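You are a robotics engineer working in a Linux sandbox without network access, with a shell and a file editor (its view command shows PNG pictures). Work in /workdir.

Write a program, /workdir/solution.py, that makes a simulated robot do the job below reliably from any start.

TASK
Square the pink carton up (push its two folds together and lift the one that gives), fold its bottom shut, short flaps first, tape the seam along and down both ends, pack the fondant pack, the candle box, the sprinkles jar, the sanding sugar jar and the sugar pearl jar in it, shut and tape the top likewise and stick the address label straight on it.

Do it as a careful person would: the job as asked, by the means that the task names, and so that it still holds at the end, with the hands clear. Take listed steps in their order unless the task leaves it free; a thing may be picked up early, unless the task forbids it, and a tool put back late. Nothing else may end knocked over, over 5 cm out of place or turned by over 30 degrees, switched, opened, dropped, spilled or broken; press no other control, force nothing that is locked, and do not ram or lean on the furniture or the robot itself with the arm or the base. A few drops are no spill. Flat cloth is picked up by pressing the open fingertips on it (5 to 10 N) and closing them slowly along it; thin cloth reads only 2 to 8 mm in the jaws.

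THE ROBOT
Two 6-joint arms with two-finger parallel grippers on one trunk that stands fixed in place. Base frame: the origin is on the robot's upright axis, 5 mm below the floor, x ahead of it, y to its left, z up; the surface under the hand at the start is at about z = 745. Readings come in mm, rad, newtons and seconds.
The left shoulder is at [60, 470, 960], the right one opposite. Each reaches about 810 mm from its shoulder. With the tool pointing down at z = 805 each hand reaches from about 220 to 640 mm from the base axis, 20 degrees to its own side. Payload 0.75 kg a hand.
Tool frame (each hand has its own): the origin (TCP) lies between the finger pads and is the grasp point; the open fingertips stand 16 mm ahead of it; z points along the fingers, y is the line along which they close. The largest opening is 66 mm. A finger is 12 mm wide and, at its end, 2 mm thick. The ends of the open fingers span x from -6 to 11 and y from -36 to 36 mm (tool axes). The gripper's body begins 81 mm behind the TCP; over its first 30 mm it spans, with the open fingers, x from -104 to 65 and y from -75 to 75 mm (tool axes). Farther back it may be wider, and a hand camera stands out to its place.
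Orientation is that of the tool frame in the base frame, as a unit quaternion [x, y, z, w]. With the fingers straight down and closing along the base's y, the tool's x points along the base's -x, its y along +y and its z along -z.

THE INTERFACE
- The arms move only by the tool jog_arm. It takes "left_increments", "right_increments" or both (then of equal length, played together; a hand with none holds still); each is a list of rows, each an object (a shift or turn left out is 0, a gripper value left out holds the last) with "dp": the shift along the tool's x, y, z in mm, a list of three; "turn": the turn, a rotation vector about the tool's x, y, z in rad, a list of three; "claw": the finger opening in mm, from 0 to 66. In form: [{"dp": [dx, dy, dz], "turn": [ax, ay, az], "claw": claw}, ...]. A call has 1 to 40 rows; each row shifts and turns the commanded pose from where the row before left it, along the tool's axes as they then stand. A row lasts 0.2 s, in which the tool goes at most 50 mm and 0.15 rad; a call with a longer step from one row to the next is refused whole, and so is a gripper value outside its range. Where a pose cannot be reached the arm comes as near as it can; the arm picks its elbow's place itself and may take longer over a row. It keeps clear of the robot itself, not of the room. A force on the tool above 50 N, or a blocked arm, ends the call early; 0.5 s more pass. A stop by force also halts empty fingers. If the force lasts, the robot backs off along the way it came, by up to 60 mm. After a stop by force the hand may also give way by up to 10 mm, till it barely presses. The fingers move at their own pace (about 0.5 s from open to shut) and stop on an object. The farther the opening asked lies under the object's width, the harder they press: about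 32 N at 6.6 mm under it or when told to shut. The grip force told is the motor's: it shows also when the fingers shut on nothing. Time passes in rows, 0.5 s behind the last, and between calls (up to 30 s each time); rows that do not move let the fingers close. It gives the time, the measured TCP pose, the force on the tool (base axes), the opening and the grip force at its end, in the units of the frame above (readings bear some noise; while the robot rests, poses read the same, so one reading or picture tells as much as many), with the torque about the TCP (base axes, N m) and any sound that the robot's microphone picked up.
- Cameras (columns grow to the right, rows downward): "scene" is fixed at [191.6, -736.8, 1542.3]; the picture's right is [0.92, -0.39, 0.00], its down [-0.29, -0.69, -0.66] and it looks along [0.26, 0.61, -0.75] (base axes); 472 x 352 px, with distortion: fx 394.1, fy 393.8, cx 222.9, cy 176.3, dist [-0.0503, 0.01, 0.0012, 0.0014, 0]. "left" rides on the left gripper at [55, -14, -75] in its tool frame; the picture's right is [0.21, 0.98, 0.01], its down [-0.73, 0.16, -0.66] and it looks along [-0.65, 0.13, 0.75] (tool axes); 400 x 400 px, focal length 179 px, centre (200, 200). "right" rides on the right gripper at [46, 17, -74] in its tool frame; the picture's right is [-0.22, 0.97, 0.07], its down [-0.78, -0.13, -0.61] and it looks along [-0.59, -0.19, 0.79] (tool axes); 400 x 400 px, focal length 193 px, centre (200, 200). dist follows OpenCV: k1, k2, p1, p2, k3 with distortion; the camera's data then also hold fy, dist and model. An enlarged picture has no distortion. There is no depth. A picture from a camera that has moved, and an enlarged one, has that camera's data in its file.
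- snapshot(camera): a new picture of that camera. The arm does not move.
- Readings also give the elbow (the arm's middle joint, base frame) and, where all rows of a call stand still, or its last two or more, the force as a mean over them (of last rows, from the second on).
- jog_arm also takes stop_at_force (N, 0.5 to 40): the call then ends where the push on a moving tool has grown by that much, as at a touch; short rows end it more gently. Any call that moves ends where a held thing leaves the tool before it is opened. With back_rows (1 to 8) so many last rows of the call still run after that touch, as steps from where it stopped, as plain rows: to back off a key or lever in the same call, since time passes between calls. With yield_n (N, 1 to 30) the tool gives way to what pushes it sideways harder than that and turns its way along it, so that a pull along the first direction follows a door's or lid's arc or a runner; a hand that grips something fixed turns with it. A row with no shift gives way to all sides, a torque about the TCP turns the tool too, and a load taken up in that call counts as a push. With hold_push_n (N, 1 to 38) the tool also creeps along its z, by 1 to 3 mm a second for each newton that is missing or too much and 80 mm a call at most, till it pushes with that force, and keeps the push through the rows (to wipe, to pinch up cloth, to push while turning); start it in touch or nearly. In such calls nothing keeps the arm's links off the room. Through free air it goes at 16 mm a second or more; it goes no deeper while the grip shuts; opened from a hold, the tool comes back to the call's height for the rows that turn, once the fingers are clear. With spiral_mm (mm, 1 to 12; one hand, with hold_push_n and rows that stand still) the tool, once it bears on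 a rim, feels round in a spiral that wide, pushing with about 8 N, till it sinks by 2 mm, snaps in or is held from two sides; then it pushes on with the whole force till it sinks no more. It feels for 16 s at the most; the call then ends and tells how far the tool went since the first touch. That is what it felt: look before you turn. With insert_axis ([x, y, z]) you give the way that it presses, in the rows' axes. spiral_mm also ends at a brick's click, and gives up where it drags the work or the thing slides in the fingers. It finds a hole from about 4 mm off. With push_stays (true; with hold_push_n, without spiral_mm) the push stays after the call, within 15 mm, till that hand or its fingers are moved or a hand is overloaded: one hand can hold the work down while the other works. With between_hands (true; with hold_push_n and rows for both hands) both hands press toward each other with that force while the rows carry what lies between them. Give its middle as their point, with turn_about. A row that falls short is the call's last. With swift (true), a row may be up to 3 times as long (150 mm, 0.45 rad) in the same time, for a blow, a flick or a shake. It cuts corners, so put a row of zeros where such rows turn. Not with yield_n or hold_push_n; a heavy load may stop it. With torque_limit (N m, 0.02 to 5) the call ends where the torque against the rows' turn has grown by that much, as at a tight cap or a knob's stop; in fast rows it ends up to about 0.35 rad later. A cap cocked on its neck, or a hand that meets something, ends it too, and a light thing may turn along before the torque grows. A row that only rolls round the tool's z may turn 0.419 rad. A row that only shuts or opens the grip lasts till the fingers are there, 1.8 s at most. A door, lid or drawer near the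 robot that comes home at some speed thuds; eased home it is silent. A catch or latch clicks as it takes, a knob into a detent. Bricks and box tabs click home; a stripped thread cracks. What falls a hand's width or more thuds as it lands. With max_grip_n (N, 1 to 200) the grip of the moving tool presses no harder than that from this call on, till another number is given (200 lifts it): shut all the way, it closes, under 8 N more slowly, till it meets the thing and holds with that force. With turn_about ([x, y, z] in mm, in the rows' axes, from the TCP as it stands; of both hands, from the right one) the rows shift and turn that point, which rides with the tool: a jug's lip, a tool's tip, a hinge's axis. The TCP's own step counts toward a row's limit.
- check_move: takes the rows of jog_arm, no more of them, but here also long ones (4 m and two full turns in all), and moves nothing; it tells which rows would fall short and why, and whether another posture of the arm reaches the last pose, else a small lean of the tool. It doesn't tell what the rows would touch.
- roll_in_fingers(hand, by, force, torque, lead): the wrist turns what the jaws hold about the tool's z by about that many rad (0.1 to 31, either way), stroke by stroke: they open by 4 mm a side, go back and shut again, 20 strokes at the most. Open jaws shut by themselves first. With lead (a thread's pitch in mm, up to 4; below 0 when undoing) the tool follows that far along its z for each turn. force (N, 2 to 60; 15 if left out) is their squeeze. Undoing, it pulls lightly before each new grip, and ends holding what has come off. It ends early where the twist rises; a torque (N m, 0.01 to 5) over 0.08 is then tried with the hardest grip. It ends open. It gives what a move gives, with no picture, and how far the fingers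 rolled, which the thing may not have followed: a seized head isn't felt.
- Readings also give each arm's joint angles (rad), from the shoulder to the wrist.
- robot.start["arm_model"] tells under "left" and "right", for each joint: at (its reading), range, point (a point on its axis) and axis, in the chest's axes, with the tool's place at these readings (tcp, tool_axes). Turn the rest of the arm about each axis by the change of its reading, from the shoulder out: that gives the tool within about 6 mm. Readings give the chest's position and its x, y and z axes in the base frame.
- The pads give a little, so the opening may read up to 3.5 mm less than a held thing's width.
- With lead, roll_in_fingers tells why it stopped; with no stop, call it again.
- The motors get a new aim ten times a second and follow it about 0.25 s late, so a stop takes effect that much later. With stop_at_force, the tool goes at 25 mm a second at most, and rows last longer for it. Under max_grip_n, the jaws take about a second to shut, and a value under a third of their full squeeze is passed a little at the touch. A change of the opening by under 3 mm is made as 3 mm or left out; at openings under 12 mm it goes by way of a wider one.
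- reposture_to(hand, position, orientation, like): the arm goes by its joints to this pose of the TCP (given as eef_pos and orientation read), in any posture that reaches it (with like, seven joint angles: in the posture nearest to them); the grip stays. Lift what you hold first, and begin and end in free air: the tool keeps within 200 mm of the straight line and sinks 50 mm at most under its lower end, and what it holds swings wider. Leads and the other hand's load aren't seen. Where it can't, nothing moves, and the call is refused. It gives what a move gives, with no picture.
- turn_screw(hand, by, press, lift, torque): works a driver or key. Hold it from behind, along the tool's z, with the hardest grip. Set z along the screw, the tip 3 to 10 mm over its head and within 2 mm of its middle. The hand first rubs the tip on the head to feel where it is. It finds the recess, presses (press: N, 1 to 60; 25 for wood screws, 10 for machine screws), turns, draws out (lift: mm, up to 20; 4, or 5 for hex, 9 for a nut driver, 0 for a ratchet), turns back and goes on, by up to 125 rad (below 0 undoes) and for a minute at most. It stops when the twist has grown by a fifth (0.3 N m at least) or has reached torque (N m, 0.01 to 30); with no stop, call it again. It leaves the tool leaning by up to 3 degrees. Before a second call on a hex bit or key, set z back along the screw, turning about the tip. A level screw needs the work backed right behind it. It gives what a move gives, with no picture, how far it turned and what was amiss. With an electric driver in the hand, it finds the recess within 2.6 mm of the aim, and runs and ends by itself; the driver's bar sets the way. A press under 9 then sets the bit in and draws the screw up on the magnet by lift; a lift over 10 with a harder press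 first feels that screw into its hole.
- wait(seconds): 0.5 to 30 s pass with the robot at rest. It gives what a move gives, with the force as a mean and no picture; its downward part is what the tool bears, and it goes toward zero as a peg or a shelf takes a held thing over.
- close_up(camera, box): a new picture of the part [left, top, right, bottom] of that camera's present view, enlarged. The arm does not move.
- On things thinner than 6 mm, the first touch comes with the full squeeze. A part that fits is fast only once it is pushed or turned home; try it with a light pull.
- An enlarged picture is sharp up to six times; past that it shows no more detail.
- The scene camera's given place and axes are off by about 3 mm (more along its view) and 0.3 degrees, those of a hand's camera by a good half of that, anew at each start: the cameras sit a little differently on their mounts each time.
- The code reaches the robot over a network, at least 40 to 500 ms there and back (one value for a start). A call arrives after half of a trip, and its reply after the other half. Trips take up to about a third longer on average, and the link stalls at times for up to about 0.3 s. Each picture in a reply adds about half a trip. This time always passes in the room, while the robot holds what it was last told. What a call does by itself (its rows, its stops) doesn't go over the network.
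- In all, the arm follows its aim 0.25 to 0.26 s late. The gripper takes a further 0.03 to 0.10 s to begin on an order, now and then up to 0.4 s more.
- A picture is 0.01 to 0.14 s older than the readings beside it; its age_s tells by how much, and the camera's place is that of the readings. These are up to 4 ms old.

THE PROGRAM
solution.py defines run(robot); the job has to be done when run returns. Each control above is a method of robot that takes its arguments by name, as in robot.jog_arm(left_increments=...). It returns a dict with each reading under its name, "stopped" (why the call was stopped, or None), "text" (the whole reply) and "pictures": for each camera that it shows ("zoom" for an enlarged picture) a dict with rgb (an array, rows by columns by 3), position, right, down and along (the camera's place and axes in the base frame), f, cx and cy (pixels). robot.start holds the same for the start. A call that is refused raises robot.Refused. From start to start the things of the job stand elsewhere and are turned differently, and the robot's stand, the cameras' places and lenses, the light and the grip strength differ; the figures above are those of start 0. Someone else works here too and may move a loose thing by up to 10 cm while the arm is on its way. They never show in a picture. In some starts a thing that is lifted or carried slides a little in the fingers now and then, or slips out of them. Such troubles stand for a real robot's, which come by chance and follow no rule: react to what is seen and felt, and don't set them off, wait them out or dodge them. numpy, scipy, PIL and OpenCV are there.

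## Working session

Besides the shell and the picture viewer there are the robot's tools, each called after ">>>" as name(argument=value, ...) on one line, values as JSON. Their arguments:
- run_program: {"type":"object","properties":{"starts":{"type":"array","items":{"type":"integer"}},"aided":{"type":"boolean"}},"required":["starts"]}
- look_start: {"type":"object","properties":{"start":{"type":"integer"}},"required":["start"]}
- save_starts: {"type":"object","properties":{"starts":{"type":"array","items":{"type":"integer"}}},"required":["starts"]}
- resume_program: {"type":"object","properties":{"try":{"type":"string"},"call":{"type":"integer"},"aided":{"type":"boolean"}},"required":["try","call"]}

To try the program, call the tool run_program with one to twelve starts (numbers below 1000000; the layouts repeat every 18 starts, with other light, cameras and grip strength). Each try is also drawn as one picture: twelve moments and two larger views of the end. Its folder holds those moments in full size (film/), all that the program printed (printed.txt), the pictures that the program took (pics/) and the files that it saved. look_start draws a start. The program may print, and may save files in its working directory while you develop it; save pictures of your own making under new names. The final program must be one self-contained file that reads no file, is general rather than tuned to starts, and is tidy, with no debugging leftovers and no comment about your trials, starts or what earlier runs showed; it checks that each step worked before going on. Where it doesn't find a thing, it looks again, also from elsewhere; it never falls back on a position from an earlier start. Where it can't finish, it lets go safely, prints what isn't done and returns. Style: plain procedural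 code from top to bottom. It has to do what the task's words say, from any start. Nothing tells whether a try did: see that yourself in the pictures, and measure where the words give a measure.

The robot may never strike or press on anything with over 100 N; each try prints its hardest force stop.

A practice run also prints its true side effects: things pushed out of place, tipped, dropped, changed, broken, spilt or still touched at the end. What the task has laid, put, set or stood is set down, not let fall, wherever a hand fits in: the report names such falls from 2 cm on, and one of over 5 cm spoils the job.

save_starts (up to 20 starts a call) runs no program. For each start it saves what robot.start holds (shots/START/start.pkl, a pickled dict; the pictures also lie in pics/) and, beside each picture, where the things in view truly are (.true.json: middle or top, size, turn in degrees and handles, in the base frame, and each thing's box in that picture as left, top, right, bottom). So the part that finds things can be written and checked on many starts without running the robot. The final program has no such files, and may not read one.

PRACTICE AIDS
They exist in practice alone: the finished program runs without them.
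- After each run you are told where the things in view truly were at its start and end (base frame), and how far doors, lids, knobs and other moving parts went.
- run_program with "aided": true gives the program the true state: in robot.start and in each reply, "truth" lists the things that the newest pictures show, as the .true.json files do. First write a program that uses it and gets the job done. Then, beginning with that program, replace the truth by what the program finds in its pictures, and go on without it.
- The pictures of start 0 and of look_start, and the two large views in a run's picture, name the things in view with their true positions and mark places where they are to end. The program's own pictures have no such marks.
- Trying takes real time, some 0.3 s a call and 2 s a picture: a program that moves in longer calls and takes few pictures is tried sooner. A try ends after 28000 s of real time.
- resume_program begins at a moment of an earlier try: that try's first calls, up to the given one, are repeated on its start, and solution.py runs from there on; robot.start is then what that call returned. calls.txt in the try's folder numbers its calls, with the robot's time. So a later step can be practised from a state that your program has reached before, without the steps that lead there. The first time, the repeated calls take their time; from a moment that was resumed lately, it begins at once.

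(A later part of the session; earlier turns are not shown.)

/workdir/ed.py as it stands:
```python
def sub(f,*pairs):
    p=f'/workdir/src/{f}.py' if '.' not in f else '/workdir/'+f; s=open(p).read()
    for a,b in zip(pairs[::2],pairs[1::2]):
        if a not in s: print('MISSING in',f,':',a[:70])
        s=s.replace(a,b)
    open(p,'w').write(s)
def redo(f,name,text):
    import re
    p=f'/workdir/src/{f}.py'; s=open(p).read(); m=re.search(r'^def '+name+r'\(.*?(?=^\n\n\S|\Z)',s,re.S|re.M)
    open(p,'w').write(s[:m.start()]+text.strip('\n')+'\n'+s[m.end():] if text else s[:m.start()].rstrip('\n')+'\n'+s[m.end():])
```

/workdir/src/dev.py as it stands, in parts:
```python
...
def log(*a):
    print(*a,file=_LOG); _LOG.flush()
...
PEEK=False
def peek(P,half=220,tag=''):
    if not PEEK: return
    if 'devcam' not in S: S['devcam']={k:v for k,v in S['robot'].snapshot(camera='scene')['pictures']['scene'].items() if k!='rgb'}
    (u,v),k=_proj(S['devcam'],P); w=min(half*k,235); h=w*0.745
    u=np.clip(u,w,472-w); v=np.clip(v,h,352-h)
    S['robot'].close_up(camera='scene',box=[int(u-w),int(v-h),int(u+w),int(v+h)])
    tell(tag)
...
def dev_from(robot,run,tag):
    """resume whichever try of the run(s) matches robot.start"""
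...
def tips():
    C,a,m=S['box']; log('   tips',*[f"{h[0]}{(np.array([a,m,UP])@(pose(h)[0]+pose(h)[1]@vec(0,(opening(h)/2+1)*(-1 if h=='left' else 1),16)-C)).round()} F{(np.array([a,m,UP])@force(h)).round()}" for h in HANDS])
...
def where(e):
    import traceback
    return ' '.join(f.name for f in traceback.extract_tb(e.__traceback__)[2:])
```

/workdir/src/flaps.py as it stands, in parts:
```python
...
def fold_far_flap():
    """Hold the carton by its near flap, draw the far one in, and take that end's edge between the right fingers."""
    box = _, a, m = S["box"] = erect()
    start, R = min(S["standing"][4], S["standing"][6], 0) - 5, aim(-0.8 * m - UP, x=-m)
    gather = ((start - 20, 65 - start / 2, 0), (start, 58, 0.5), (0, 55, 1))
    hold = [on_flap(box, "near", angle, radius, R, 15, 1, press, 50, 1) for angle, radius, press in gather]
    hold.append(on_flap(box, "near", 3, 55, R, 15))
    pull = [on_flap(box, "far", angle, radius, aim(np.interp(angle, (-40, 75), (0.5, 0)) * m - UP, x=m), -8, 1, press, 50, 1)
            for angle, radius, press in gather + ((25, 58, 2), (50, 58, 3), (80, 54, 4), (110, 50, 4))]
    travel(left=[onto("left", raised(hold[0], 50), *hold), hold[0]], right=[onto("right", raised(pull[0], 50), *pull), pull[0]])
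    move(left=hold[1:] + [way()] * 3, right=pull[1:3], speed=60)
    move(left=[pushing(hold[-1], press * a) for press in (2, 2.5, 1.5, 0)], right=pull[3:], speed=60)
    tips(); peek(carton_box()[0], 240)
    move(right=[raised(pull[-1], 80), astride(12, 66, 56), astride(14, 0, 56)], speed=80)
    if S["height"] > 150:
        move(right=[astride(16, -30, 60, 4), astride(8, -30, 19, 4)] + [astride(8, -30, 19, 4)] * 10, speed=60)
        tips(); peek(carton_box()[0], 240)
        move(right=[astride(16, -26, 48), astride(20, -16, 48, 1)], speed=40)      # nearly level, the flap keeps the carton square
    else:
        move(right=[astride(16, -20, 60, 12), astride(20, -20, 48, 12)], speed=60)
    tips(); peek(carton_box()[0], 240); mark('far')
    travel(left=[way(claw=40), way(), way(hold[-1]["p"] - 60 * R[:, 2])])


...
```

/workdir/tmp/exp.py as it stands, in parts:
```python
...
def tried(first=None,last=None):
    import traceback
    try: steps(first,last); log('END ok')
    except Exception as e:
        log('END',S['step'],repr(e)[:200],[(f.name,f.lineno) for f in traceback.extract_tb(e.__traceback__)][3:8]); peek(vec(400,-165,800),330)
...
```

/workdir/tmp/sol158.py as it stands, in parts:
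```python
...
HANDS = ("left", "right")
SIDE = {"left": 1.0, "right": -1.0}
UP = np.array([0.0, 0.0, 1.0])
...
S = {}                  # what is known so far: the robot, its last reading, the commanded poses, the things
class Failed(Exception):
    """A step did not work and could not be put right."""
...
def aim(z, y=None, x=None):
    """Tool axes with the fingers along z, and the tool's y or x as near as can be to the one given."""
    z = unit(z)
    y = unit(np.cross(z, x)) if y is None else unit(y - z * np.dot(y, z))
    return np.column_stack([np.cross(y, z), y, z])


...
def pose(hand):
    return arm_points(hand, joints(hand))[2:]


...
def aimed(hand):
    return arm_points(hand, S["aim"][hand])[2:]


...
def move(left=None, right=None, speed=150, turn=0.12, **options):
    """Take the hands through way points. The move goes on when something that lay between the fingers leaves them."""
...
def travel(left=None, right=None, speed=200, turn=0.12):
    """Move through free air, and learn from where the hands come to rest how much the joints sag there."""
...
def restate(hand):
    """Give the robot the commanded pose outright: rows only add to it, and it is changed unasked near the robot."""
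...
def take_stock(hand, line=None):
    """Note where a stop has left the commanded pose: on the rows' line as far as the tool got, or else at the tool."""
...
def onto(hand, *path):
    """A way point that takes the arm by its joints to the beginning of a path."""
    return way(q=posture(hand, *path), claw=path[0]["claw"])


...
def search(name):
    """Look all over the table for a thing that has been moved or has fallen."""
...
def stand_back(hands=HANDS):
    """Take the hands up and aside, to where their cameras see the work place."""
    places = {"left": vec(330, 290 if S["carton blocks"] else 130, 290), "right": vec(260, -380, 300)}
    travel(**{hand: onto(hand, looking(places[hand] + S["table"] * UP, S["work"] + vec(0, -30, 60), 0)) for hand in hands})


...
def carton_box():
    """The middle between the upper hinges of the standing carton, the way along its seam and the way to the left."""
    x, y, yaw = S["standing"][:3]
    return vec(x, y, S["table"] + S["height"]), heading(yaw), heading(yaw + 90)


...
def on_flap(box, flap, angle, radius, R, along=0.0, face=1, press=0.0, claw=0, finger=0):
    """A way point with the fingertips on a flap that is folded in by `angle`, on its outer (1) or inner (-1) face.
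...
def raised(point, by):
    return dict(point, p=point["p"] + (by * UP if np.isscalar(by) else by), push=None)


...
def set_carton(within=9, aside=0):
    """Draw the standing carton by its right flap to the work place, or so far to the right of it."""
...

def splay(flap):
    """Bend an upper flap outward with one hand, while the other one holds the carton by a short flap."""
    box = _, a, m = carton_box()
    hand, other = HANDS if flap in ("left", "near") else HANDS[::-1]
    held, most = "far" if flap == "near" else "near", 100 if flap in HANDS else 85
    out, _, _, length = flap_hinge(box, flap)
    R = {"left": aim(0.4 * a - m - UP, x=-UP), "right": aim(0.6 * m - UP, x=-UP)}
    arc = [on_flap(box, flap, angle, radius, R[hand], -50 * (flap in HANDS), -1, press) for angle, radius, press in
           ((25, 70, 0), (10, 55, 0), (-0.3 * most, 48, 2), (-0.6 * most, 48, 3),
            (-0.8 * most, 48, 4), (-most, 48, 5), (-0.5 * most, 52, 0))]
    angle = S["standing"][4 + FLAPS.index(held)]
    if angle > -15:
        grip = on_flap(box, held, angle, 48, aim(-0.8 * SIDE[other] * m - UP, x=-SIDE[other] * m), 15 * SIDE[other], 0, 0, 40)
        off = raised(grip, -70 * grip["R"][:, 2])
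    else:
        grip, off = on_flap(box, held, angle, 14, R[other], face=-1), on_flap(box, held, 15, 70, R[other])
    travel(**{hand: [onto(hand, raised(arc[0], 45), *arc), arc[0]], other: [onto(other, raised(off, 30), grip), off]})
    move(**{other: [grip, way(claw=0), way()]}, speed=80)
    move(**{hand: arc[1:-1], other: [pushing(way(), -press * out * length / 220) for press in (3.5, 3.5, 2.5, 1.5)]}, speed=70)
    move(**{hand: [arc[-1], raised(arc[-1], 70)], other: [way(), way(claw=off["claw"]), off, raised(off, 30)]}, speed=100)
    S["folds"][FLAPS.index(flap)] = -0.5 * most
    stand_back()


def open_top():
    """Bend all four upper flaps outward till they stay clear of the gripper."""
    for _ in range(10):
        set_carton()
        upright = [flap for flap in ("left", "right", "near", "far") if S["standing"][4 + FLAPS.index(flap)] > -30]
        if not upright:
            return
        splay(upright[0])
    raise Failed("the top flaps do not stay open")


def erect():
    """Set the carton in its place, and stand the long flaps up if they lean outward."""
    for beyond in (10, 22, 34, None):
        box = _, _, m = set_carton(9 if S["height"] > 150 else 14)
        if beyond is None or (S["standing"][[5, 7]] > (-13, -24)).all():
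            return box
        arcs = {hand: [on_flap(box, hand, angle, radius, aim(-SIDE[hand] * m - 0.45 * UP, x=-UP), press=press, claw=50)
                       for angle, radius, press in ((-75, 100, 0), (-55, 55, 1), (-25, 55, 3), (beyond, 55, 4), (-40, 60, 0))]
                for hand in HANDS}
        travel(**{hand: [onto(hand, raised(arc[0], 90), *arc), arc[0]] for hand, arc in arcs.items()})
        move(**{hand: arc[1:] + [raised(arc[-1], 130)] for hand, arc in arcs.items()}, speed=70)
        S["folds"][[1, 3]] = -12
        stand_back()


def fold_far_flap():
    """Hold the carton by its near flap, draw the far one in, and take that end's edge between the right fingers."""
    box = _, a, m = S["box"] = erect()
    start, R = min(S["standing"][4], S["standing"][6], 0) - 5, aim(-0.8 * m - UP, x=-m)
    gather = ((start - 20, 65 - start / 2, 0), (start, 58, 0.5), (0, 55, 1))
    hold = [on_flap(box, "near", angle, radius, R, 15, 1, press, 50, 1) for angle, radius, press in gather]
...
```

```bash
cd /workdir && cat src/dev.py | sed -n 1,200p; cat tmp/whole.py
```

```text
# ================================================================ practice harness
import json, pickle, copy, os, time as _time
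np.set_printoptions(precision=1,suppress=True,linewidth=200)
_LOG=open('log.txt','a')
def log(*a):
    print(*a,file=_LOG); _LOG.flush()
TR={}
from scipy.optimize import least_squares
def force(hand): return np.array(S["reading"][hand + "_wrist_force"], float)
class Dev:
    def __init__(s,robot,n=0):
        s.r=robot; s.n=n; s.start=robot.start; s.Refused=robot.Refused; s.take(robot.start); s.rec=open('rec.pkl','ab')
    def take(s,r):
        if r.get('truth'):
            for t in r['truth']: t['n']=s.n; TR[t['name'].replace('pink carton ','')]=t
    def __getattr__(s,name):
        f=getattr(s.r,name)
        def g(**k):
            r=f(**k); s.n+=1; s.take(r)
            d={a:b for a,b in r.items() if a not in('pictures',)}
            d['pics']={c:{a:b for a,b in p.items() if a!='rgb'} for c,p in r.get('pictures',{}).items()}
            for c,p in r.get('pictures',{}).items():
                cv2.imwrite(f'p{s.n:04d}.png',p['rgb'][:,:,::-1])
            pickle.dump((s.n,name,{a:b for a,b in k.items() if 'incre' not in a},d,copy.deepcopy({k:S.get(k) for k in('command','trim')+STATE})),s.rec); s.rec.flush()
            extra=[l for l in r.get('text','').split('\n') if l and not l.startswith(('time','left_','right_','chest','left joints','right joints','stops so far'))]
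            if extra and name not in('snapshot','close_up'): log(f'  [{s.n}]',' | '.join(extra)[:260])
            return r
        return g
def mark(tag):
    n=S['robot'].n
    pickle.dump((n,{k:v for k,v in S.items() if k!='robot'},TR),open(f'state_{tag}.pkl','wb'))
    log('MARK',tag,'call',n,'t',S['reading']['time'],_time.strftime('%H:%M:%S'))
def dev_begin(robot,run=None,tag=None):
    if run is None:
        S.update(robot=Dev(robot),reading=robot.start); return
    import glob
    n,st,tr=pickle.load(open(sorted(glob.glob(f'/workdir/runs/{run}*/state_{tag}.pkl'),key=len)[0],'rb'))
    TR.update(tr); S.update(st); S['robot']=Dev(robot,n)
    [t.setdefault('lying',False) for t in S['things'].values()]
    for k in STATE: S.setdefault(k,{h:np.zeros(6) for h in HANDS})
    if 'left_eef_pos' in robot.start: S['reading']=robot.start
def rep(tag='',hands=HANDS):
    s=f"[{S['robot'].n}] {tag} t={S['reading']['time']}"
    for h in ([hands] if isinstance(hands,str) else hands):
        s+=f" | {h[0]} p{pose(h)[0].astype(int)} e{(pose(h)[0]-aimed(h)[0]).round().astype(int)} F{force(h).astype(int)} M{(10*moment(h)).round().astype(int)} w{opening(h)}"
    log(s)
def _proj(c,P):
    d=np.asarray(P,float)-c['position']; z=d@c['along']
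    return np.array([c['cx']+c['f']*(d@c['right'])/z,c['cy']+c['f']*(d@c['down'])/z]),c['f']/z
PEEK=False
def peek(P,half=220,tag=''):
    if not PEEK: return
    if 'devcam' not in S: S['devcam']={k:v for k,v in S['robot'].snapshot(camera='scene')['pictures']['scene'].items() if k!='rgb'}
    (u,v),k=_proj(S['devcam'],P); w=min(half*k,235); h=w*0.745
    u=np.clip(u,w,472-w); v=np.clip(v,h,352-h)
    S['robot'].close_up(camera='scene',box=[int(u-w),int(v-h),int(u+w),int(v+h)])
    tell(tag)
def tell(tag=''):
    n=S['robot'].n
    s=' '.join(f"{''.join(w[0] for w in k.split())}={t['now']:.0f}" for k,t in sorted(TR.items(),key=lambda e:e[0].split()[::-1]) if 'now' in t and t['n']==n)
    for k in ("pink carton",):
        t=TR.get(k)
        if t and t['n']==n: s+=f" {k[-6:]}:{np.array(t.get('centre',t.get('top'))).astype(int)} y{t['yaw']:.0f} t{t.get('tilt')}"
    log(f'[{n}] {tag} TRUE',s)
def dev_at(robot,run,n,tag):
    """resume at call n (a picture call, or one followed by another call) of a run"""
    import glob
    dev_begin(robot,run,tag); S['robot'].n=n
    for t in TR.values(): t['n']=min(t['n'],n-1)
    with open(sorted(glob.glob(f'/workdir/runs/{run}*/rec.pkl'),key=len)[0],'rb') as f:
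        while True:
            r=pickle.load(f)
            if r[0]<=n and 'left_eef_pos' in r[3]: S['reading']=r[3]
            if r[0]==n+1: S.update(r[4]); break

OFF6={'left':np.radians([-1,.8,-.7,2.4,.7,-3.7]),'right':np.radians([-1.5,1.4,-1.5,2.7,2.9,4.7])}
def adopt(off=OFF6):
    S['offset']=off; S['aim']={h:joints_for(h,*S['command'][h],joints(h))+off[h] for h in HANDS}; S['lead']={h:np.zeros(6) for h in HANDS}; S['trim']={h:np.zeros(6) for h in HANDS}
def true_carton():
    """origin = centre of the front wall's inner face; axes a,b,n; wall angle"""
    n0=max(t['n'] for k,t in TR.items() if 'flap' in k or 'wall' in k); ts={k:t for k,t in TR.items() if t['n']==n0}
    th=next((t['now'] if k!='back wall' else 180-t['now'] for k,t in ts.items() if 'wall' in k),None)
    if th is None: th=TR['left wall']['now']
    d=vec(np.cos(np.radians(th)),0,np.sin(np.radians(th))); A=[];B=[]
    mid={'front':vec(0,0,0),'back':150*d,'left':vec(-110,0,0)+75*d,'right':vec(110,0,0)+75*d}; nn=vec(d[2],0,-d[0]); o={'front':-UP,'back':UP,'left':-nn,'right':nn}
    for k,t in ts.items():
        w=k.split()
        if w[-1]=='wall': A.append(mid[w[0]]+1.5*o[w[0]]); B.append(t['centre'])
        if k=='pink carton': A.append(-1.5*UP); B.append(t['centre'])
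        if w[-1]=='flap': A.append(mid[w[0]]+1.5*o[w[0]]+vec(0,(1 if w[1]=='top' else -1)*(47 if w[0] in HANDS else 50.5),0)); B.append(t['pivot'])
    A=np.array(A);B=np.array(B); R=Rotation.align_vectors(B-B.mean(0),A-A.mean(0))[0].as_matrix()
    return B.mean(0)-R@A.mean(0),R,th
def frame(end=-1):
    """middle of the long flaps' hinges at the upper end, seam direction (pointing right or ahead), and the direction across"""
    O,F,th=true_carton(); a=unit(F[:,0]*vec(1,1,0)); a*=np.sign(a@vec(1,-1,0))
    return O+F@vec(75*np.cos(np.radians(th)),50.5*np.sign(F[2,1]),75*np.sin(np.radians(th))),a,np.cross(UP,a)
def truth0(st):
    return {t['name'].replace('pink carton ',''):t for c in ('scene','left','right') for t in json.load(open(f'/workdir/shots/{st%18}/pics/000_{c}.true.json'))['things']}
def true_gun():
    """roller middle and gun axes in the right tool's frame"""
    g=TR['blue tape gun']; p,R=pose('right'); H=vec(*g['handles'][0]); G0=R@spin(vec(0,1,0),-10)@np.diag([-1.,1,-1])
    def f(r):
        G=rotmat(r)@G0
        return np.r_[H+G@vec(92.9,16.6,0)-g['centre'],wrap(bearing(G[:,0])-g['yaw'])*np.hypot(*G[:2,0]),np.degrees(np.arccos(G[2,2]))-g['tilt'],.5*(np.abs(G[2])@g['size']-np.diff(g['foot_top_z'])),r]
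    G=rotmat(least_squares(f,vec(.01,.01,0)).x)@G0
    return R.T@(H+S['gauge']+G@vec(232,-33.5,0)-p),R.T@G
def gunrep(C,a,m):
    P,G=true_gun(); p,R=pose('right'); log('   roller',np.array([a,m,UP])@(p+R@P-C),'in hand',(P-ROLLER).round(),np.degrees(rotvec(G@np.diag([-1.,1,-1]))),'lean %.1f'%np.degrees(np.arctan2((R@G)[:,0]@a,-(R@G)[2,0])),'skew %.1f cant %.1f'%(np.degrees((R@G)[:,2]@a),np.degrees((R@G)[2,2])))
def gauge():
    """shift from the true frame to the program's, by the flat carton"""
    O,F,th=true_carton(); S['gauge']=vec(*S['flat'][:2],S['table']+3)-O-75*F[:,0]; log('gauge',S['gauge'])
TN={'fondant pack':'fondant pack','candle box':'candle box','red jar':'sprinkles jar','blue jar':'sanding sugar jar','white jar':'sugar pearl jar','label':'address label','gun':'blue tape gun'}
def seen_log(k,n,score,doubt,agree):
    if 'gauge' not in S or TN.get(k) not in TR: return
    t=TR[TN[k]]; c=vec(*(t['handles'][0] if k=='gun' else t['centre']))+S['gauge']
    log(f"[{S['robot'].n}] seen {k}",n[:3].round(),'err',np.r_[n[:2]-c[:2],0 if 'jar' in k else wrap(n[2]-t['yaw']-90*(k=='label'),180)],f'sc {score:.2f}',doubt[:2],agree)
def carton_log(shape,n,views,inside,around,agree):
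    e=''
    try:
        O,F,th=true_carton(); c={'lying_faces':O,'standing_faces':frame()[0]}.get(shape.__name__,O+75*F[:,0])+S['gauge']
        e=np.r_[n[:2]-c[:2],wrap(n[2]-bearing(F[:,0]),180)],round(th)
    except Exception as x: pass
    log(f"[{S['robot'].n}] carton",n.round(),'err',*e,f'in {inside:.2f} out {around:.2f}',agree); tell() if len(n)>4 else 0
    pickle.dump((shape.__name__,n,S.get('height'),[{k:x for k,x in v.items() if k not in('smooth','tint','light')} for v in views],copy.deepcopy(TR)),open(f"v{S['robot'].n:04d}.pkl",'wb'))
    ims=[]
    for v in views:
        im=v['rgb'].copy()
        for ring in project(v,shape(*n)): cv2.polylines(im,[ring.round().astype(np.int32)],True,(0,255,0),1)
        ims.append(cv2.resize(im,(400,400)))
    cv2.imwrite(f"c{S['robot'].n:04d}.png",np.hstack(ims)[:,:,::-1])
def dev_from(robot,run,tag):
    """resume whichever try of the run(s) matches robot.start"""
    import glob
    best=[]
    for f in glob.glob(f'/workdir/runs/{run}*/state_{tag}.pkl'): best.append(pickle.load(open(f,'rb')))
    def far(b):
        if 'left_eef_pos' in robot.start: return sum(np.abs(np.subtract(b[1]['reading'][h+'_eef_pos'],robot.start[h+'_eef_pos'])).sum() for h in HANDS)
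        return 0
    if 'left_eef_pos' not in robot.start and len(best)>1: robot.start=robot.wait(seconds=.5); k=1
    else: k=0
    n,st,tr=min(best,key=far); TR.update(tr); S.update(st); S['robot']=Dev(robot,n+k); [t.setdefault('lying',False) for t in S['things'].values()]
    if 'left_eef_pos' in robot.start: S['reading']=robot.start
def tips():
    C,a,m=S['box']; log('   tips',*[f"{h[0]}{(np.array([a,m,UP])@(pose(h)[0]+pose(h)[1]@vec(0,(opening(h)/2+1)*(-1 if h=='left' else 1),16)-C)).round()} F{(np.array([a,m,UP])@force(h)).round()}" for h in HANDS])
def zoom(cam,P,half=40):
    v=snap(cam); u,w=project(v,P); k=half*v['f']/((P-v['eye'])@v['axes'][:,2]); k=max(k,20); u,w=np.clip([u,w],k,399-k)
    S['robot'].close_up(camera=cam,box=[int(u-k),int(w-k),int(u+k),int(w+k)]); log('zoom',S['robot'].n)
def rp(box):
    C,a,m=box; Mz=pose('right')[1][:,2]@moment('right'); peek(C,240)
    if not PEEK: return log('[%d] Mz %.2f'%(S['robot'].n,Mz))
    if 'blue tape gun' in TR and 'gauge' in S: C1,a1,m1=frame(); _LOG.write('Mz %.2f moved %s'%(Mz,(np.array([a,m])@(C1+S['gauge']-C)).round())); gunrep(C1+S['gauge'],a1,m1)
def far_view(C=None):
    C,a,m=frame() if C is None else C; P=C+113*a-25*UP
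    ws=[looking(C+s*a+k*m+z*UP,P,r) for s,k,z in ((200,-130,40),(180,-130,40),(160,-130,30),(150,-130,30)) for r in (0,30,-30,60,-60,90,-90)]
    travel(right=onto('right',next(w for w in ws if reaches('right',w)))); zoom('right',P,70)

def inside_log(k,thing):
    t=TR.get(TN[k])
    if t and 'gauge' in S:
        C,a,m=carton_box(); c=vec(*t['centre'])+S['gauge']
        log('   inside',k,'true',np.array([a,m,UP])@(c-C),'tilt',t['tilt'],'yaw',t['yaw'],'err',thing['centre']-c,'yaw',round(bearing(thing['axes'][:,0])),thing['size'].round())
def sabotage(seed,names,lo=0.55,hi=1.0):
    """let each of these things fall once, somewhere on its way into the carton"""
    global put
    real=put; rng=np.random.default_rng(seed); todo=list(names)
    def put(hand,name,places,R,height):
        if name in todo and hand=='right' and gaps(places[0][None],S['carton blocks'][:1])[0]<0:
            todo.remove(name); A=aloft(hand,*aimed(hand),height); B=aloft(hand,places[0],R,height); f=min(rng.uniform(lo,hi+.15),1)
            q=posture(hand,A)*(1-f)+posture(hand,B)*f
            travel(right=[A,way(q=q)]); move(right=[way(claw=66),way()]); log('SABOTAGE',name,round(f,2)); let_go(hand,66)
            t=TR[TN[name]]; C,a,m=carton_box(); log('   fell to',np.array([a,m,UP])@(vec(*t['centre'])+S['gauge']-C),t['tilt'])
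            return None
        return real(hand,name,places,R,height)

def topple(seed,names,hands=HANDS):
    """let each of these things fall once soon after it was lifted"""
    global put
    real=put; rng=np.random.default_rng(seed); todo=list(names)
    def put(hand,name,places,R,height):
        if name in todo and hand in hands:
            todo.remove(name); p,Q=aimed(hand)
            ws=[w for w in [aloft(hand,p,spin(heading(rng.uniform(0,360)),42)@Q,100) for _ in range(30)] if reaches(hand,way(p,Q),w)]
            travel(**{hand:ws[0]}); move(**{hand:[way(claw=66),way()]}); log('SABOTAGE',name); move(**{hand:aloft(hand,p,Q,170)}); let_go(hand,66)
            t=TR[TN[name]]; log('   fell to',t['centre'],t['tilt'])
            return None
        return real(hand,name,places,R,height)

def where(e):
    import traceback
    return ' '.join(f.name for f in traceback.extract_tb(e.__traceback__)[2:])
def s_survey(): survey(); gauge()
DSTEPS=[('survey',s_survey,1),('square',open_carton,3),('stood',stand_on_end,3),('bshut',shut_end,4),('btape',tape_end,1),
 ('flip',turn_over,1),('splay',open_top,3),('pack',pack,3),('tshut',shut_end,4),('ttape',tape_end,1),('label',stick_label,1)]
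def steps(first=None,last=None):
    N=[s[0] for s in DSTEPS]; S.setdefault('held',None); S.setdefault('astray',set())
    for k,f,n in DSTEPS[N.index(first) if first else 0:N.index(last)+1 if last else None]: S['step']=k; attempt(f,n); mark(k)
def tried(first=None,last=None):
    import traceback
    try: steps(first,last); log('END ok')
    except Exception as e:
        log('END',S['step'],repr(e)[:200],[(f.name,f.lineno) for f in traceback.extract_tb(e.__traceback__)][3:8]); peek(vec(400,-165,800),330)
```

```bash
cd /workdir && sed -n 590,680p runs/158_start132/calls.txt | cut -c1-150
```

```text
590 1017.2 s snapshot
591 1017.7 s snapshot
592 1019.6 s jog_arm
593 1021.3 s jog_arm
594 1021.5 s snapshot
595 1021.8 s snapshot
596 1022.1 s snapshot
597 1025.1 s jog_arm
598 1030.8 s jog_arm
599 1033.0 s jog_arm
600 1034.9 s jog_arm
601 1035.1 s snapshot
602 1035.4 s snapshot
603 1035.7 s snapshot
604 1040.7 s jog_arm
605 1046.3 s jog_arm
606 1049.4 s jog_arm
607 1051.3 s jog_arm
608 1051.5 s snapshot
609 1051.8 s snapshot
610 1052.1 s snapshot
611 1054.3 s jog_arm
612 1060.5 s jog_arm
613 1063.2 s jog_arm
614 1065.3 s jog_arm
615 1065.5 s snapshot
616 1065.8 s snapshot
617 1066.1 s snapshot
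618 1071.1 s jog_arm
619 1077.1 s jog_arm
620 1080.2 s jog_arm
621 1082.1 s jog_arm
622 1082.3 s snapshot
623 1082.6 s snapshot
624 1082.9 s snapshot
625 1087.9 s jog_arm
626 1091.4 s jog_arm
627 1094.5 s jog_arm
628 1098.1 s jog_arm
629 1099.9 s jog_arm
630 1101.6 s jog_arm
631 1106.7 s jog_arm
632 1110.2 s jog_arm
633 1111.1 s reposture_to
634 1112.0 s reposture_to
635 1114.5 s jog_arm
636 1117.9 s jog_arm
637 1122.8 s jog_arm
638 1123.7 s jog_arm
639 1125.7 s jog_arm
640 1125.8 s snapshot
641 1126.2 s snapshot
642 1126.5 s snapshot
643 1131.5 s jog_arm
644 1134.2 s jog_arm
645 1137.3 s jog_arm
646 1140.8 s jog_arm
647 1142.7 s jog_arm
648 1144.5 s jog_arm
649 1149.6 s jog_arm
650 1153.1 s jog_arm
651 1158.2 s jog_arm
652 1159.7 s jog_arm
653 1160.6 s jog_arm
654 1163.0 s jog_arm
655 1167.9 s jog_arm
656 1170.2 s jog_arm
657 1174.1 s jog_arm
658 1176.5 s jog_arm
659 1177.5 s jog_arm
660 1177.8 s snapshot
661 1178.0 s snapshot
662 1178.3 s snapshot
663 1179.6 s reposture_to
664 1180.5 s reposture_to
665 1182.6 s jog_arm
666 1186.1 s jog_arm
667 1190.4 s jog_arm
668 1191.5 s jog_arm
669 1193.5 s jog_arm
670 1193.7 s snapshot
671 1194.0 s snapshot
672 1194.3 s snapshot
673 1196.5 s jog_arm
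674 1202.0 s jog_arm
675 1204.9 s jog_arm
676 1207.1 s jog_arm
677 1207.3 s snapshot
678 1207.6 s snapshot
679 1207.9 s snapshot
680 1210.1 s jog_arm
```

```bash
cd /workdir && cat <<'E' | ./all.sh
def run(robot):
    dev_from(robot,'159_start132','pack')
    for h in HANDS: take_stock(h); restate(h)
    S["standing"][:3]=421,-170,-16; S["folds"][[1,3]]=-12
    log(S['folds'],S['work'],S['yaw'])
    tried('tshut','tshut')
E
```

```text
(no output)
```

>>> resume_program(try="158_start132", call=607, aided=true)

```text
start 132: the program ran to its end; ended at 1148 s after 42 calls; force stops 0; side effects: order carton back top is still touched; picture: runs/160_start132/film.png
truly, at the start (base frame, mm): pink carton middle [432.0, -75.0, 740.0], turned -91.0 degrees; fondant pack middle [306.0, 216.0, 754.0], turned 5.0 degrees; pink carton inside top [387.0, -74.0, 817.0], turned -91.0 degrees; candle box middle [445.0, 246.0, 751.0], turned 86.0 degrees; sprinkles jar middle [333.0, 128.0, 772.0], turned -109.0 degrees; sanding sugar jar middle [458.0, 92.0, 772.0], turned 113.0 degrees; sugar pearl jar middle [368.0, 320.0, 772.0], turned 46.0 degrees; address label middle [582.0, 206.0, 813.0], turned -80.0 degrees; pink carton front bottom flap middle [343.0, -73.0, 740.0], turned to 0.0 degrees (shut 90.0, open 0.0); pink carton left bottom flap middle [348.0, -38.0, 747.0], turned to 0.0 degrees (shut 90.0, open 0.0); pink carton back bottom flap middle [339.0, -223.0, 749.0], turned to 0.0 degrees (shut 90.0, open 0.0); pink carton left wall middle [433.0, -40.0, 747.0], turned to 2.0 degrees (shut 90.0, open 0.0); pink carton back wall middle [428.0, -225.0, 749.0], turned to 178.0 degrees (shut 90.0, open 0.0); label feeder middle [608.0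, 210.0, 776.0], turned -80.0 degrees; pink carton left top flap middle [518.0, -42.0, 747.0], turned to 0.0 degrees (shut 90.0, open 0.0); pink carton front top flap middle [521.0, -77.0, 740.0], turned to 0.0 degrees (shut 90.0, open 0.0)
truly, at the end (base frame, mm): pink carton middle [396.0, -240.0, 791.0], turned 163.0 degrees; sprinkles jar middle [470.0, -217.0, 779.0], turned -65.0 degrees; sanding sugar jar middle [490.0, -153.0, 779.0], turned 156.0 degrees; address label middle [582.0, 206.0, 813.0], turned -80.0 degrees; pink carton right top flap middle [348.0, -146.0, 837.0], turned to 90.0 degrees (shut 90.0, open 0.0); pink carton right wall middle [312.0, -135.0, 791.0], turned to 90.3 degrees (shut 90.0, open 0.0); pink carton back top flap middle [431.0, -130.0, 841.0], turned to 90.3 degrees (shut 90.0, open 0.0); pink carton front top flap middle [404.0, -213.0, 867.0], turned to 48.0 degrees (shut 90.0, open 0.0); pink carton back wall middle [442.0, -94.0, 791.0], turned to 89.7 degrees (shut 90.0, open 0.0); pink carton back bottom flap middle [431.0, -130.0, 740.0], turned to 90.0 degrees (shut 90.0, open 0.0); pink carton left top flap middle [490.0, -188.0, 837.0], turned to 90.0 degrees (shut 90.0, open 0.0); pink carton left bottom flap middle [490.0, -188.0, 744.0], turned to 89.7 degrees (shut 90.0, open 0.0); pink carton left wall middle [526.0, -199.0, 791.0], turned to 90.3 degrees (shut 90.0, open 0.0); blue tape gun middle [602.0, -423.0, 767.0], turned 27.0 degrees; label feeder middle [608.0, 210.0, 776.0], turned -80.0 degrees; leaflet middle [783.0, -64.0, 871.0], turned -82.0 degrees
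truly, parts that move: pink carton front bottom flap turns from 90 (shut) to 0 (open) degrees: 0 at the start, -1.1 to 90.3 on the way, 90 at the end; pink carton left bottom flap turns from 90 (shut) to 0 (open) degrees: 0 at the start, 0 to 106.1 on the way, 89.7 at the end; pink carton back bottom flap turns from 90 (shut) to 0 (open) degrees: 0 at the start, -1.5 to 90.3 on the way, 90 at the end; pink carton left wall turns from 90 (shut) to 0 (open) degrees: 2 at the start, 2 to 135 on the way, 90.3 at the end; pink carton back wall turns from 90 (shut) to 0 (open) degrees: 178 at the start, 45 to 178 on the way, 89.7 at the end; pink carton left top flap turns from 90 (shut) to 0 (open) degrees: 0 at the start, -92.8 to 108.6 on the way, 90 at the end; pink carton front top flap turns from 90 (shut) to 0 (open) degrees: 0 at the start, -103.2 to 90.3 on the way, 48 at the end; pink carton back top flap turns from 90 (shut) to 0 (open) degrees: 0 at the start, -114.3 to 90.3 on the way, 90.3 at the end
```

```bash
cd /workdir && cut -c1-230 runs/160_start132/log.txt; ls runs/160_start132
```

```text
[473] restate left [0 0 0 0 0 0] [ 0 -3 -3  1  1  1]
[474] restate right [0 0 0 0 0 0] [ 0 -3 -4  3  1  0]
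[-42.5 -12.  -42.5 -12. ] [ 415.  -165.   739.1] -15.0
[478] carton [ 419. -180.  -15.   90.  -52.  -16.  -45.   -4.] err [ 0.1 -0.   0.4] 90 in 0.73 out 0.02 
[478]  TRUE fbf=90 rbf=90 btf=-16 ftf=-4 ltf=-46 rtf=-51 bw=90 rw=90 carton:[ 396 -255  791] y164 t90
[485] carton [ 418. -169.  -16.   90.  -52.  -15.  -46.   -3.] err [-0.1  0.3  0.4] 90 in 0.73 out 0.02 
[485]  TRUE fbf=90 rbf=90 btf=-16 ftf=-4 ltf=-46 rtf=-50 bw=90 rw=90 carton:[ 394 -244  791] y163 t90
[492] carton [ 418. -169.  -16.   90.  -52.   -7.  -45.   -3.] err [ 0.1 -0.1  0.6] 90 in 0.74 out 0.01 
[492]  TRUE fbf=90 rbf=90 btf=-6 ftf=-4 ltf=-46 rtf=-50 bw=90 rw=90 carton:[ 394 -244  791] y163 t90
   tips l[-110.   17.   43.] F[ 4. -2.  0.] r[ 60.  -7. -19.] F[-2.  3. 13.]
   tips l[-110.   18.   43.] F[ 5. -4. -0.] r[116.   1. -17.] F[ 5.  3. 20.]
MARK far call 497 t 1102.7 09:29:57
   tips l[-59.  33.  -0.] F[-7. 14. 15.] r[117.  -1. -18.] F[-0. -2. 19.]
MARK fork call 502 t 1118.3 09:30:21
[505]  t=1128.3 | l p[ 366 -117  870] e[5 2 3] F[-1 10 15] M[2 5 3] w48.3 | r p[ 338 -220  853] e[2 7 3] F[-3 -3  8] M[4 1 1] w65.9
MARK right call 505 t 1128.3 09:30:38
[506]  t=1132.4 | l p[369 -87 840] e[12  6 -3] F[ 0 11 12] M[-2  4 -3] w64.8 | r p[ 338 -219  852] e[2 7 2] F[-4 -3  6] M[3 0 0] w65.9
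MARK out call 508 t 1135.8 09:30:50
[511] carton [ 418. -164.  -17.   90.   89.    5.   87.   91.] err [-2.9  1.4  0.1] 90 in 0.86 out 0.04 
[511]  TRUE bbf=90 lbf=90 btf=7 ftf=90 ltf=90 rtf=90 bw=90 lw=90 rw=90 carton:[ 396 -240  791] y163 t90
[513] crease t=1145.6 | l p[ 340 -113  855] e[ 0  1 -1] F[-5 14 13] M[ 1 -1  0] w0.0 | r p[ 340 -217  832] e[ 1  2 -2] F[-6 -3 10] M[ 6 -1  2] w65.9
MARK tshut call 514 t 1147.5 09:31:08
END ok
c0478.png
c0485.png
c0492.png
c0511.png
calls.txt
film
film.png
log.txt
p0476.png
p0477.png
p0478.png
p0483.png
p0484.png
p0485.png
p0490.png
p0491.png
p0492.png
p0509.png
p0510.png
p0511.png
pics
printed.txt
rec.pkl
solution.py
state_far.pkl
state_fork.pkl
state_out.pkl
state_right.pkl
state_tshut.pkl
v0478.pkl
v0485.pkl
v0492.pkl
v0511.pkl
```

```bash
cd /workdir && cat <<'E' | ./all.sh
def run(robot):
    global PEEK; PEEK=True
    dev_from(robot,'159_start132','pack')
    for h in HANDS: take_stock(h); restate(h)
    S["standing"][:3]=421,-170,-16; S["folds"][[1,3]]=-12
    tried('tshut','tshut')
E
```

```text
(no output)
```

>>> resume_program(try="158_start132", call=621, aided=true)

```text
start 132: the program ran to its end; ended at 1208 s after 63 calls; force stops 1, the hardest at 50 N; side effects: order carton back top is still touched; picture: runs/161_start132/film.png
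truly, at the start (base frame, mm): pink carton middle [432.0, -75.0, 740.0], turned -91.0 degrees; fondant pack middle [306.0, 216.0, 754.0], turned 5.0 degrees; pink carton inside top [387.0, -74.0, 817.0], turned -91.0 degrees; candle box middle [445.0, 246.0, 751.0], turned 86.0 degrees; sprinkles jar middle [333.0, 128.0, 772.0], turned -109.0 degrees; sanding sugar jar middle [458.0, 92.0, 772.0], turned 113.0 degrees; sugar pearl jar middle [368.0, 320.0, 772.0], turned 46.0 degrees; address label middle [582.0, 206.0, 813.0], turned -80.0 degrees; pink carton front bottom flap middle [343.0, -73.0, 740.0], turned to 0.0 degrees (shut 90.0, open 0.0); pink carton left bottom flap middle [348.0, -38.0, 747.0], turned to 0.0 degrees (shut 90.0, open 0.0); pink carton back bottom flap middle [339.0, -223.0, 749.0], turned to 0.0 degrees (shut 90.0, open 0.0); pink carton left wall middle [433.0, -40.0, 747.0], turned to 2.0 degrees (shut 90.0, open 0.0); pink carton back wall middle [428.0, -225.0, 749.0], turned to 178.0 degrees (shut 90.0, open 0.0); label feeder middle [608.0, 210.0, 776.0], turned -80.0 degrees; pink carton left top flap middle [518.0, -42.0, 747.0], turned to 0.0 degrees (shut 90.0, open 0.0); pink carton front top flap middle [521.0, -77.0, 740.0], turned to 0.0 degrees (shut 90.0, open 0.0)
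truly, at the end (base frame, mm): pink carton middle [403.0, -246.0, 791.0], turned 167.0 degrees; candle box middle [420.0, -175.0, 785.0], turned 77.0 degrees; sprinkles jar middle [475.0, -216.0, 779.0], turned -60.0 degrees; sanding sugar jar middle [490.0, -152.0, 779.0], turned 160.0 degrees; address label middle [582.0, 206.0, 813.0], turned -80.0 degrees; pink carton right top flap middle [349.0, -155.0, 837.0], turned to 90.0 degrees (shut 90.0, open 0.0); pink carton right wall middle [312.0, -146.0, 791.0], turned to 90.3 degrees (shut 90.0, open 0.0); pink carton back top flap middle [430.0, -133.0, 841.0], turned to 90.3 degrees (shut 90.0, open 0.0); pink carton front top flap middle [410.0, -218.0, 867.0], turned to 48.0 degrees (shut 90.0, open 0.0); pink carton back wall middle [438.0, -96.0, 791.0], turned to 89.7 degrees (shut 90.0, open 0.0); pink carton left top flap middle [493.0, -187.0, 837.0], turned to 90.0 degrees (shut 90.0, open 0.0); pink carton left bottom flap middle [493.0, -187.0, 744.0], turned to 89.7 degrees (shut 90.0, open 0.0); pink carton left wall middle [530.0, -195.0, 791.0], turned to 90.3 degrees (shut 90.0, open 0.0); blue tape gun middle [602.0, -423.0, 767.0], turned 27.0 degrees; label feeder middle [608.0, 210.0, 776.0], turned -80.0 degrees; leaflet middle [783.0, -64.0, 871.0], turned -82.0 degrees
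truly, parts that move: pink carton front bottom flap turns from 90 (shut) to 0 (open) degrees: 0 at the start, 0 to 90.1 on the way, 90 at the end; pink carton left bottom flap turns from 90 (shut) to 0 (open) degrees: 0 at the start, 0 to 89.8 on the way, 89.7 at the end; pink carton back bottom flap turns from 90 (shut) to 0 (open) degrees: 0 at the start, 0 to 90.1 on the way, 90 at the end; pink carton left wall turns from 90 (shut) to 0 (open) degrees: 2 at the start, 2 to 90.4 on the way, 90.3 at the end; pink carton back wall turns from 90 (shut) to 0 (open) degrees: 178 at the start, 89.6 to 178 on the way, 89.7 at the end; pink carton left top flap turns from 90 (shut) to 0 (open) degrees: 0 at the start, -73.6 to 108.6 on the way, 90 at the end; pink carton front top flap turns from 90 (shut) to 0 (open) degrees: 0 at the start, -4 to 90.3 on the way, 48 at the end; pink carton right top flap turns from 90 (shut) to 0 (open) degrees: -50.6 at the start, -70.3 to 104.5 on the way, 90 at the end
```

```bash
cd /workdir && cut -c1-230 runs/161_start132/log.txt | head -70
```

```text
[473] restate left [0 0 0 0 0 0] [ 0 -4  0  3  0  0]
[474] restate right [0 0 0 0 0 0] [ 0 -5 -1  0 -1 -1]
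[478] carton [ 419. -171.  -16.   90.  -52.    4.  -45.    1.] err [ 0.6 -0.4  0.3] 90 in 0.75 out 0.01 
[478]  TRUE fbf=90 rbf=90 btf=4 ftf=0 ltf=-46 rtf=-50 bw=90 rw=90 carton:[ 396 -246  791] y164 t90
   tips l[-129.    4.   44.] F[-2. -2. -0.] r[ 91. -24. -15.] F[10.  1.  7.]
[483]  TRUE fbf=90 lbf=90 btf=3 ftf=0 ltf=-4 rtf=2 lw=90 rw=90 carton:[ 372 -242  791] y162 t90
   tips l[-127.    5.   44.] F[-5. -0.  0.] r[123.  -0. -19.] F[10.  8. 15.]
[486]  TRUE lbf=90 btf=3 ftf=0 ltf=-13 rtf=2 bw=90 lw=90 rw=90 carton:[ 376 -241  791] y162 t90
MARK far call 486 t 1103.4 09:33:18
  [489] stopped in row 14 (left hand): the force on the tool passed its limit at 50 N (the readings are from after the stop); the commanded pose is now the measured one
RETRY shut_end Stopped('a hand was stopped in row 14 (left hand): the force on the tool passed its limit at 50 N (the readings are from after the stop); the commanded pose is now the measured one') fold_near_flap move
[490]  TRUE lbf=90 btf=3 ftf=0 ltf=-10 rtf=2 bw=90 lw=90 rw=90 carton:[ 387 -256  791] y167 t90
[491] restate left [0 0 0 0 0 0] [0 0 0 0 0 0]
[492] restate right [0 0 0 0 0 0] [ 1  0  0 -2  2  2]
[496] restate right [-19 -14   1  14   4 -25] [ -4  -6  -3   7   1 -11]
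[501] carton [ 407. -181.  -13.   89.  -14.    4.  -13.    1.] err [ 0.5 -0.8  0.4] 90 in 0.72 out 0.00 
[501]  TRUE fbf=90 rbf=90 btf=3 ftf=0 ltf=-13 rtf=-13 bw=90 lw=90 rw=90 carton:[ 387 -256  791] y167 t90
[508] carton [ 416. -167.  -15.   90.  -14.    4.  -13.    0.] err [ 0.2  0.1 -0.1] 90 in 0.70 out 0.00 
[508]  TRUE fbf=90 rbf=90 btf=3 ftf=0 ltf=-13 rtf=-13 bw=90 lw=90 rw=90 carton:[ 394 -242  791] y165 t90
   tips l[-108.   17.   51.] F[1. 2. 0.] r[ 62.  -5. -19.] F[-5. -1. 10.]
[512]  TRUE bbf=90 fbf=90 lbf=90 btf=2 ftf=0 ltf=108 rtf=-0 bw=90 lw=90 carton:[ 395 -242  791] y165 t90
   tips l[-107.   17.   51.] F[ 1.  1. -0.] r[117.   0. -19.] F[ 5.  3. 17.]
[515]  TRUE fbf=90 lbf=90 btf=2 ftf=0 ltf=108 rtf=-1 bw=90 lw=90 rw=90 carton:[ 397 -242  791] y165 t90
MARK far call 515 t 1162.4 09:34:24
   tips l[-58.  32.  -0.] F[-3.  9. 13.] r[121.  -3. -18.] F[ 2. -1. 15.]
[521]  TRUE lbf=90 rbf=90 btf=42 ftf=0 ltf=109 rtf=90 bw=90 lw=90 rw=90 carton:[ 403 -246  791] y167 t90
MARK fork call 521 t 1178.4 09:34:50
[524]  t=1188.4 | l p[ 363 -117  871] e[6 1 4] F[-1  7 12] M[1 2 2] w48.9 | r p[ 337 -219  852] e[2 7 2] F[-4 -3  6] M[4 1 1] w65.9
[525]  TRUE bbf=90 fbf=90 rbf=90 btf=42 ftf=66 ltf=88 rtf=90 bw=90 rw=90 carton:[ 403 -246  791] y167 t90
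MARK right call 525 t 1188.4 09:35:07
[526]  t=1192.6 | l p[367 -84 841] e[14  8 -3] F[ 0 12 13] M[-4  5 -3] w65.2 | r p[ 337 -219  851] e[2 7 1] F[-3 -2  6] M[2 0 0] w65.9
[527]  TRUE bbf=90 fbf=90 rbf=90 btf=7 ftf=66 ltf=88 rtf=104 bw=90 rw=90 carton:[ 403 -246  791] y167 t90
MARK out call 529 t 1196.3 09:35:20
[532] carton [ 421. -168.  -13.   90.   89.    6.   87.   92.] err [-1.2  1.7 -0.1] 90 in 0.87 out 0.03 
[532]  TRUE lbf=90 rbf=90 btf=7 ftf=90 ltf=90 rtf=90 bw=90 lw=90 rw=90 carton:[ 403 -246  791] y167 t90
[534] crease t=1206.0 | l p[ 334 -122  855] e[-5  1 -1] F[-4 13 10] M[-1  0 -1] w0.0 | r p[ 339 -216  831] e[ 2  2 -3] F[-6 -4 11] M[ 6 -1  2] w65.9
MARK tshut call 535 t 1207.9 09:35:41
END ok
```

```bash
cd /workdir && cat > tmp/ff.py <<'E'
import glob,re,numpy as np
rows=[]
for f in glob.glob('runs/1[2-6]*/log.txt'):
    L=open(f).read().split('\n'); last=None; stage='b'; first=True
    for l in L:
        if l.startswith('MARK flip') or l.startswith('MARK pack') or l.startswith('MARK splay'): stage='t'
        m=re.search(r'carton \[([^\]]*)\]',l)
        if m and 'TRUE' not in l:
            v=[float(x) for x in m[1].split()]
            if len(v)==8: last=v; first=True
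        m=re.search(r'tips l\[([^\]]*)\].* r\[([^\]]*)\]',l)
        if m and first and last:
            first=False
            rows.append((f.split('/')[1],stage,last[4:],[float(x) for x in m[1].split()],[float(x) for x in m[2].split()]))
print(len(rows))
for st in 'bt':
    R=[r for r in rows if r[1]==st and (st=='t' or r[2][0]>-30)]
    A=np.array([r[2]+r[3]+r[4] for r in R])
    print(st,len(R)); np.set_printoptions(precision=1,suppress=True,linewidth=200)
    print(np.percentile(A,[0,2,10,50,90,98,100],axis=0))
    for r in R:
        if r[4][0]>74 or max(r[2][1],r[2][3])>2: print(r)
E
python3 tmp/ff.py
```

```text
130
b 72
[[ -14.    -2.   -13.   -10.  -114.    11.    44.    61.   -15.   -25. ]
 [  -2.    -2.    -3.    -9.6 -114.    12.    45.    61.   -14.2  -24.6]
 [  -1.    -1.    -2.    -5.9 -113.    12.1   45.1   62.1  -13.   -22. ]
 [   1.     1.     0.    -3.  -110.    14.5   51.    65.5   -9.   -20. ]
 [   3.     2.     1.     1.  -106.    17.    55.    71.    -7.   -18. ]
 [  40.     4.    40.2    3.  -104.    19.6   57.    75.    -6.   -16.4]
 [  40.     4.    90.    85.  -102.    20.    59.    76.    -5.   -16. ]]
('148_start73', 'b', [-2.0, 4.0, -1.0, -6.0], [-105.0, 18.0, 53.0], [76.0, -15.0, -16.0])
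('161_start132', 'b', [-14.0, 4.0, -13.0, 0.0], [-108.0, 17.0, 51.0], [62.0, -5.0, -19.0])
('148_start72', 'b', [2.0, 3.0, -1.0, 3.0], [-110.0, 14.0, 49.0], [67.0, -13.0, -19.0])
('135_start21', 'b', [40.0, -1.0, 39.0, 3.0], [-108.0, 16.0, 47.0], [63.0, -6.0, -22.0])
('150_start111', 'b', [-2.0, 2.0, -2.0, 3.0], [-107.0, 16.0, 54.0], [70.0, -13.0, -20.0])
('142_start43', 'b', [40.0, -2.0, 41.0, 3.0], [-110.0, 16.0, 45.0], [63.0, -10.0, -21.0])
('144_start55', 'b', [-1.0, 4.0, -0.0, -10.0], [-104.0, 15.0, 51.0], [71.0, -11.0, -18.0])
('142_start21', 'b', [-0.0, 1.0, 0.0, -9.0], [-106.0, 20.0, 48.0], [75.0, -13.0, -19.0])
('144_start69', 'b', [3.0, 1.0, 0.0, 3.0], [-109.0, 13.0, 52.0], [63.0, -8.0, -22.0])
('148_start75', 'b', [0.0, 1.0, -2.0, 3.0], [-110.0, 13.0, 48.0], [63.0, -8.0, -21.0])
('159_start134', 'b', [3.0, 3.0, -2.0, 1.0], [-108.0, 15.0, 51.0], [70.0, -12.0, -18.0])
('131_start2', 'b', [-1.0, 1.0, -3.0, -2.0], [-102.0, 20.0, 45.0], [75.0, -15.0, -16.0])
('144_start71', 'b', [17.0, -0.0, 90.0, 85.0], [-111.0, 15.0, 45.0], [66.0, -10.0, -22.0])
t 56
[[ -56.   -30.   -51.   -16.  -113.    13.    41.    57.   -15.   -23. ]
 [ -54.8  -22.7  -50.   -15.  -112.9   13.    41.1   57.   -13.9  -21.9]
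 [ -53.   -13.5  -49.5  -12.5 -111.    14.5   44.5   58.   -10.   -20.5]
 [ -50.5   -7.   -47.    -9.5 -109.    17.    47.    60.5   -9.   -17. ]
 [ -47.5   -2.   -44.    -0.  -107.    19.    49.    63.    -5.5  -14. ]
 [  18.9    3.    51.6    1.  -106.    20.    49.    64.    -4.1  -14. ]
 [  30.     8.    90.     7.  -105.    21.    51.    65.    -4.   -14. ]]
('148_start73', 't', [-5.0, 8.0, 48.0, 7.0], [-110.0, 17.0, 48.0], [58.0, -4.0, -20.0])
('146_start45', 't', [-51.0, 3.0, -48.0, 1.0], [-110.0, 15.0, 47.0], [60.0, -7.0, -19.0])
('135_start10', 't', [-53.0, 3.0, -48.0, 1.0], [-107.0, 19.0, 49.0], [60.0, -9.0, -16.0])
```

```bash
cd /workdir && cat > tmp/e.py <<'E'
from ed import *
sub('flaps','''def splay(flap):
    """Bend an upper flap outward with one hand, while the other one holds the carton by a short flap."""''','''def splay(flap, most):
    """Bend an upper flap so many degrees outward with one hand, while the other one holds the carton by a short flap."""''',
'''    held, most = "far" if flap == "near" else "near", 100 if flap in HANDS else 85
''','''    held = "far" if flap == "near" else "near"
''',
'splay(upright[0])','splay(upright[0], 100 if upright[0] in HANDS else 85)',
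'''    tips(); peek(carton_box()[0], 240)
    move(right=[raised(pull[-1], 80), astride''','''    tips(); peek(carton_box()[0], 240)
    if sum(SIDE[hand] * (aimed(hand)[0] - pose(hand)[0]) @ a for hand in HANDS) > 25:
        raise Failed("the far flap does not fold in")
    move(right=[raised(pull[-1], 80), astride''')
redo('flaps','erect','''
def erect():
    """Set the carton in its place, and stand the long flaps up: they may lean a little outward, but not inward."""
    for beyond in (10, 12, 16, 20, 25, 30, 35, None):
        box = _, _, m = set_carton(9 if S["height"] > 150 else 14)
        folds = S["standing"][[5, 7]]
        inward, outward = (folds > 2) & (S["height"] < 150), folds < (-13, -24)
        if beyond is None or not (inward | outward).any():
            return box
        if inward.any():
            splay(HANDS[folds.argmax()], 14 + beyond)
            continue
        arcs = {hand: [on_flap(box, hand, angle, radius, aim(-SIDE[hand] * m - 0.45 * UP, x=-UP), press=press, claw=50)
                       for angle, radius, press in ((-75, 100, 0), (-55, 55, 1), (-25, 55, 3), (farthest, 55, 4), (-40, 60, 0))]
                for hand, farthest in zip(HANDS, np.where(outward, beyond, 8))}
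        travel(**{hand: [onto(hand, raised(arc[0], 90), *arc), arc[0]] for hand, arc in arcs.items()})
        move(**{hand: arc[1:] + [raised(arc[-1], 130)] for hand, arc in arcs.items()}, speed=70)
        S["folds"][[1, 3]] = -12
        stand_back()
''')
E
PYTHONPATH=. python3 tmp/e.py; grep -n "splay(" src/*.py | grep -v old; cat <<'E' | ./all.sh
def run(robot):
    dev_from(robot,'159_start132','pack')
    for h in HANDS: take_stock(h); restate(h)
    S["standing"][:3]=421,-170,-16; S["folds"][[1,3]]=-12
    tried('tshut','tshut')
E
```

```text
src/flaps.py:61:def splay(flap, most):
src/flaps.py:93:        splay(upright[0], 100 if upright[0] in HANDS else 85)
```

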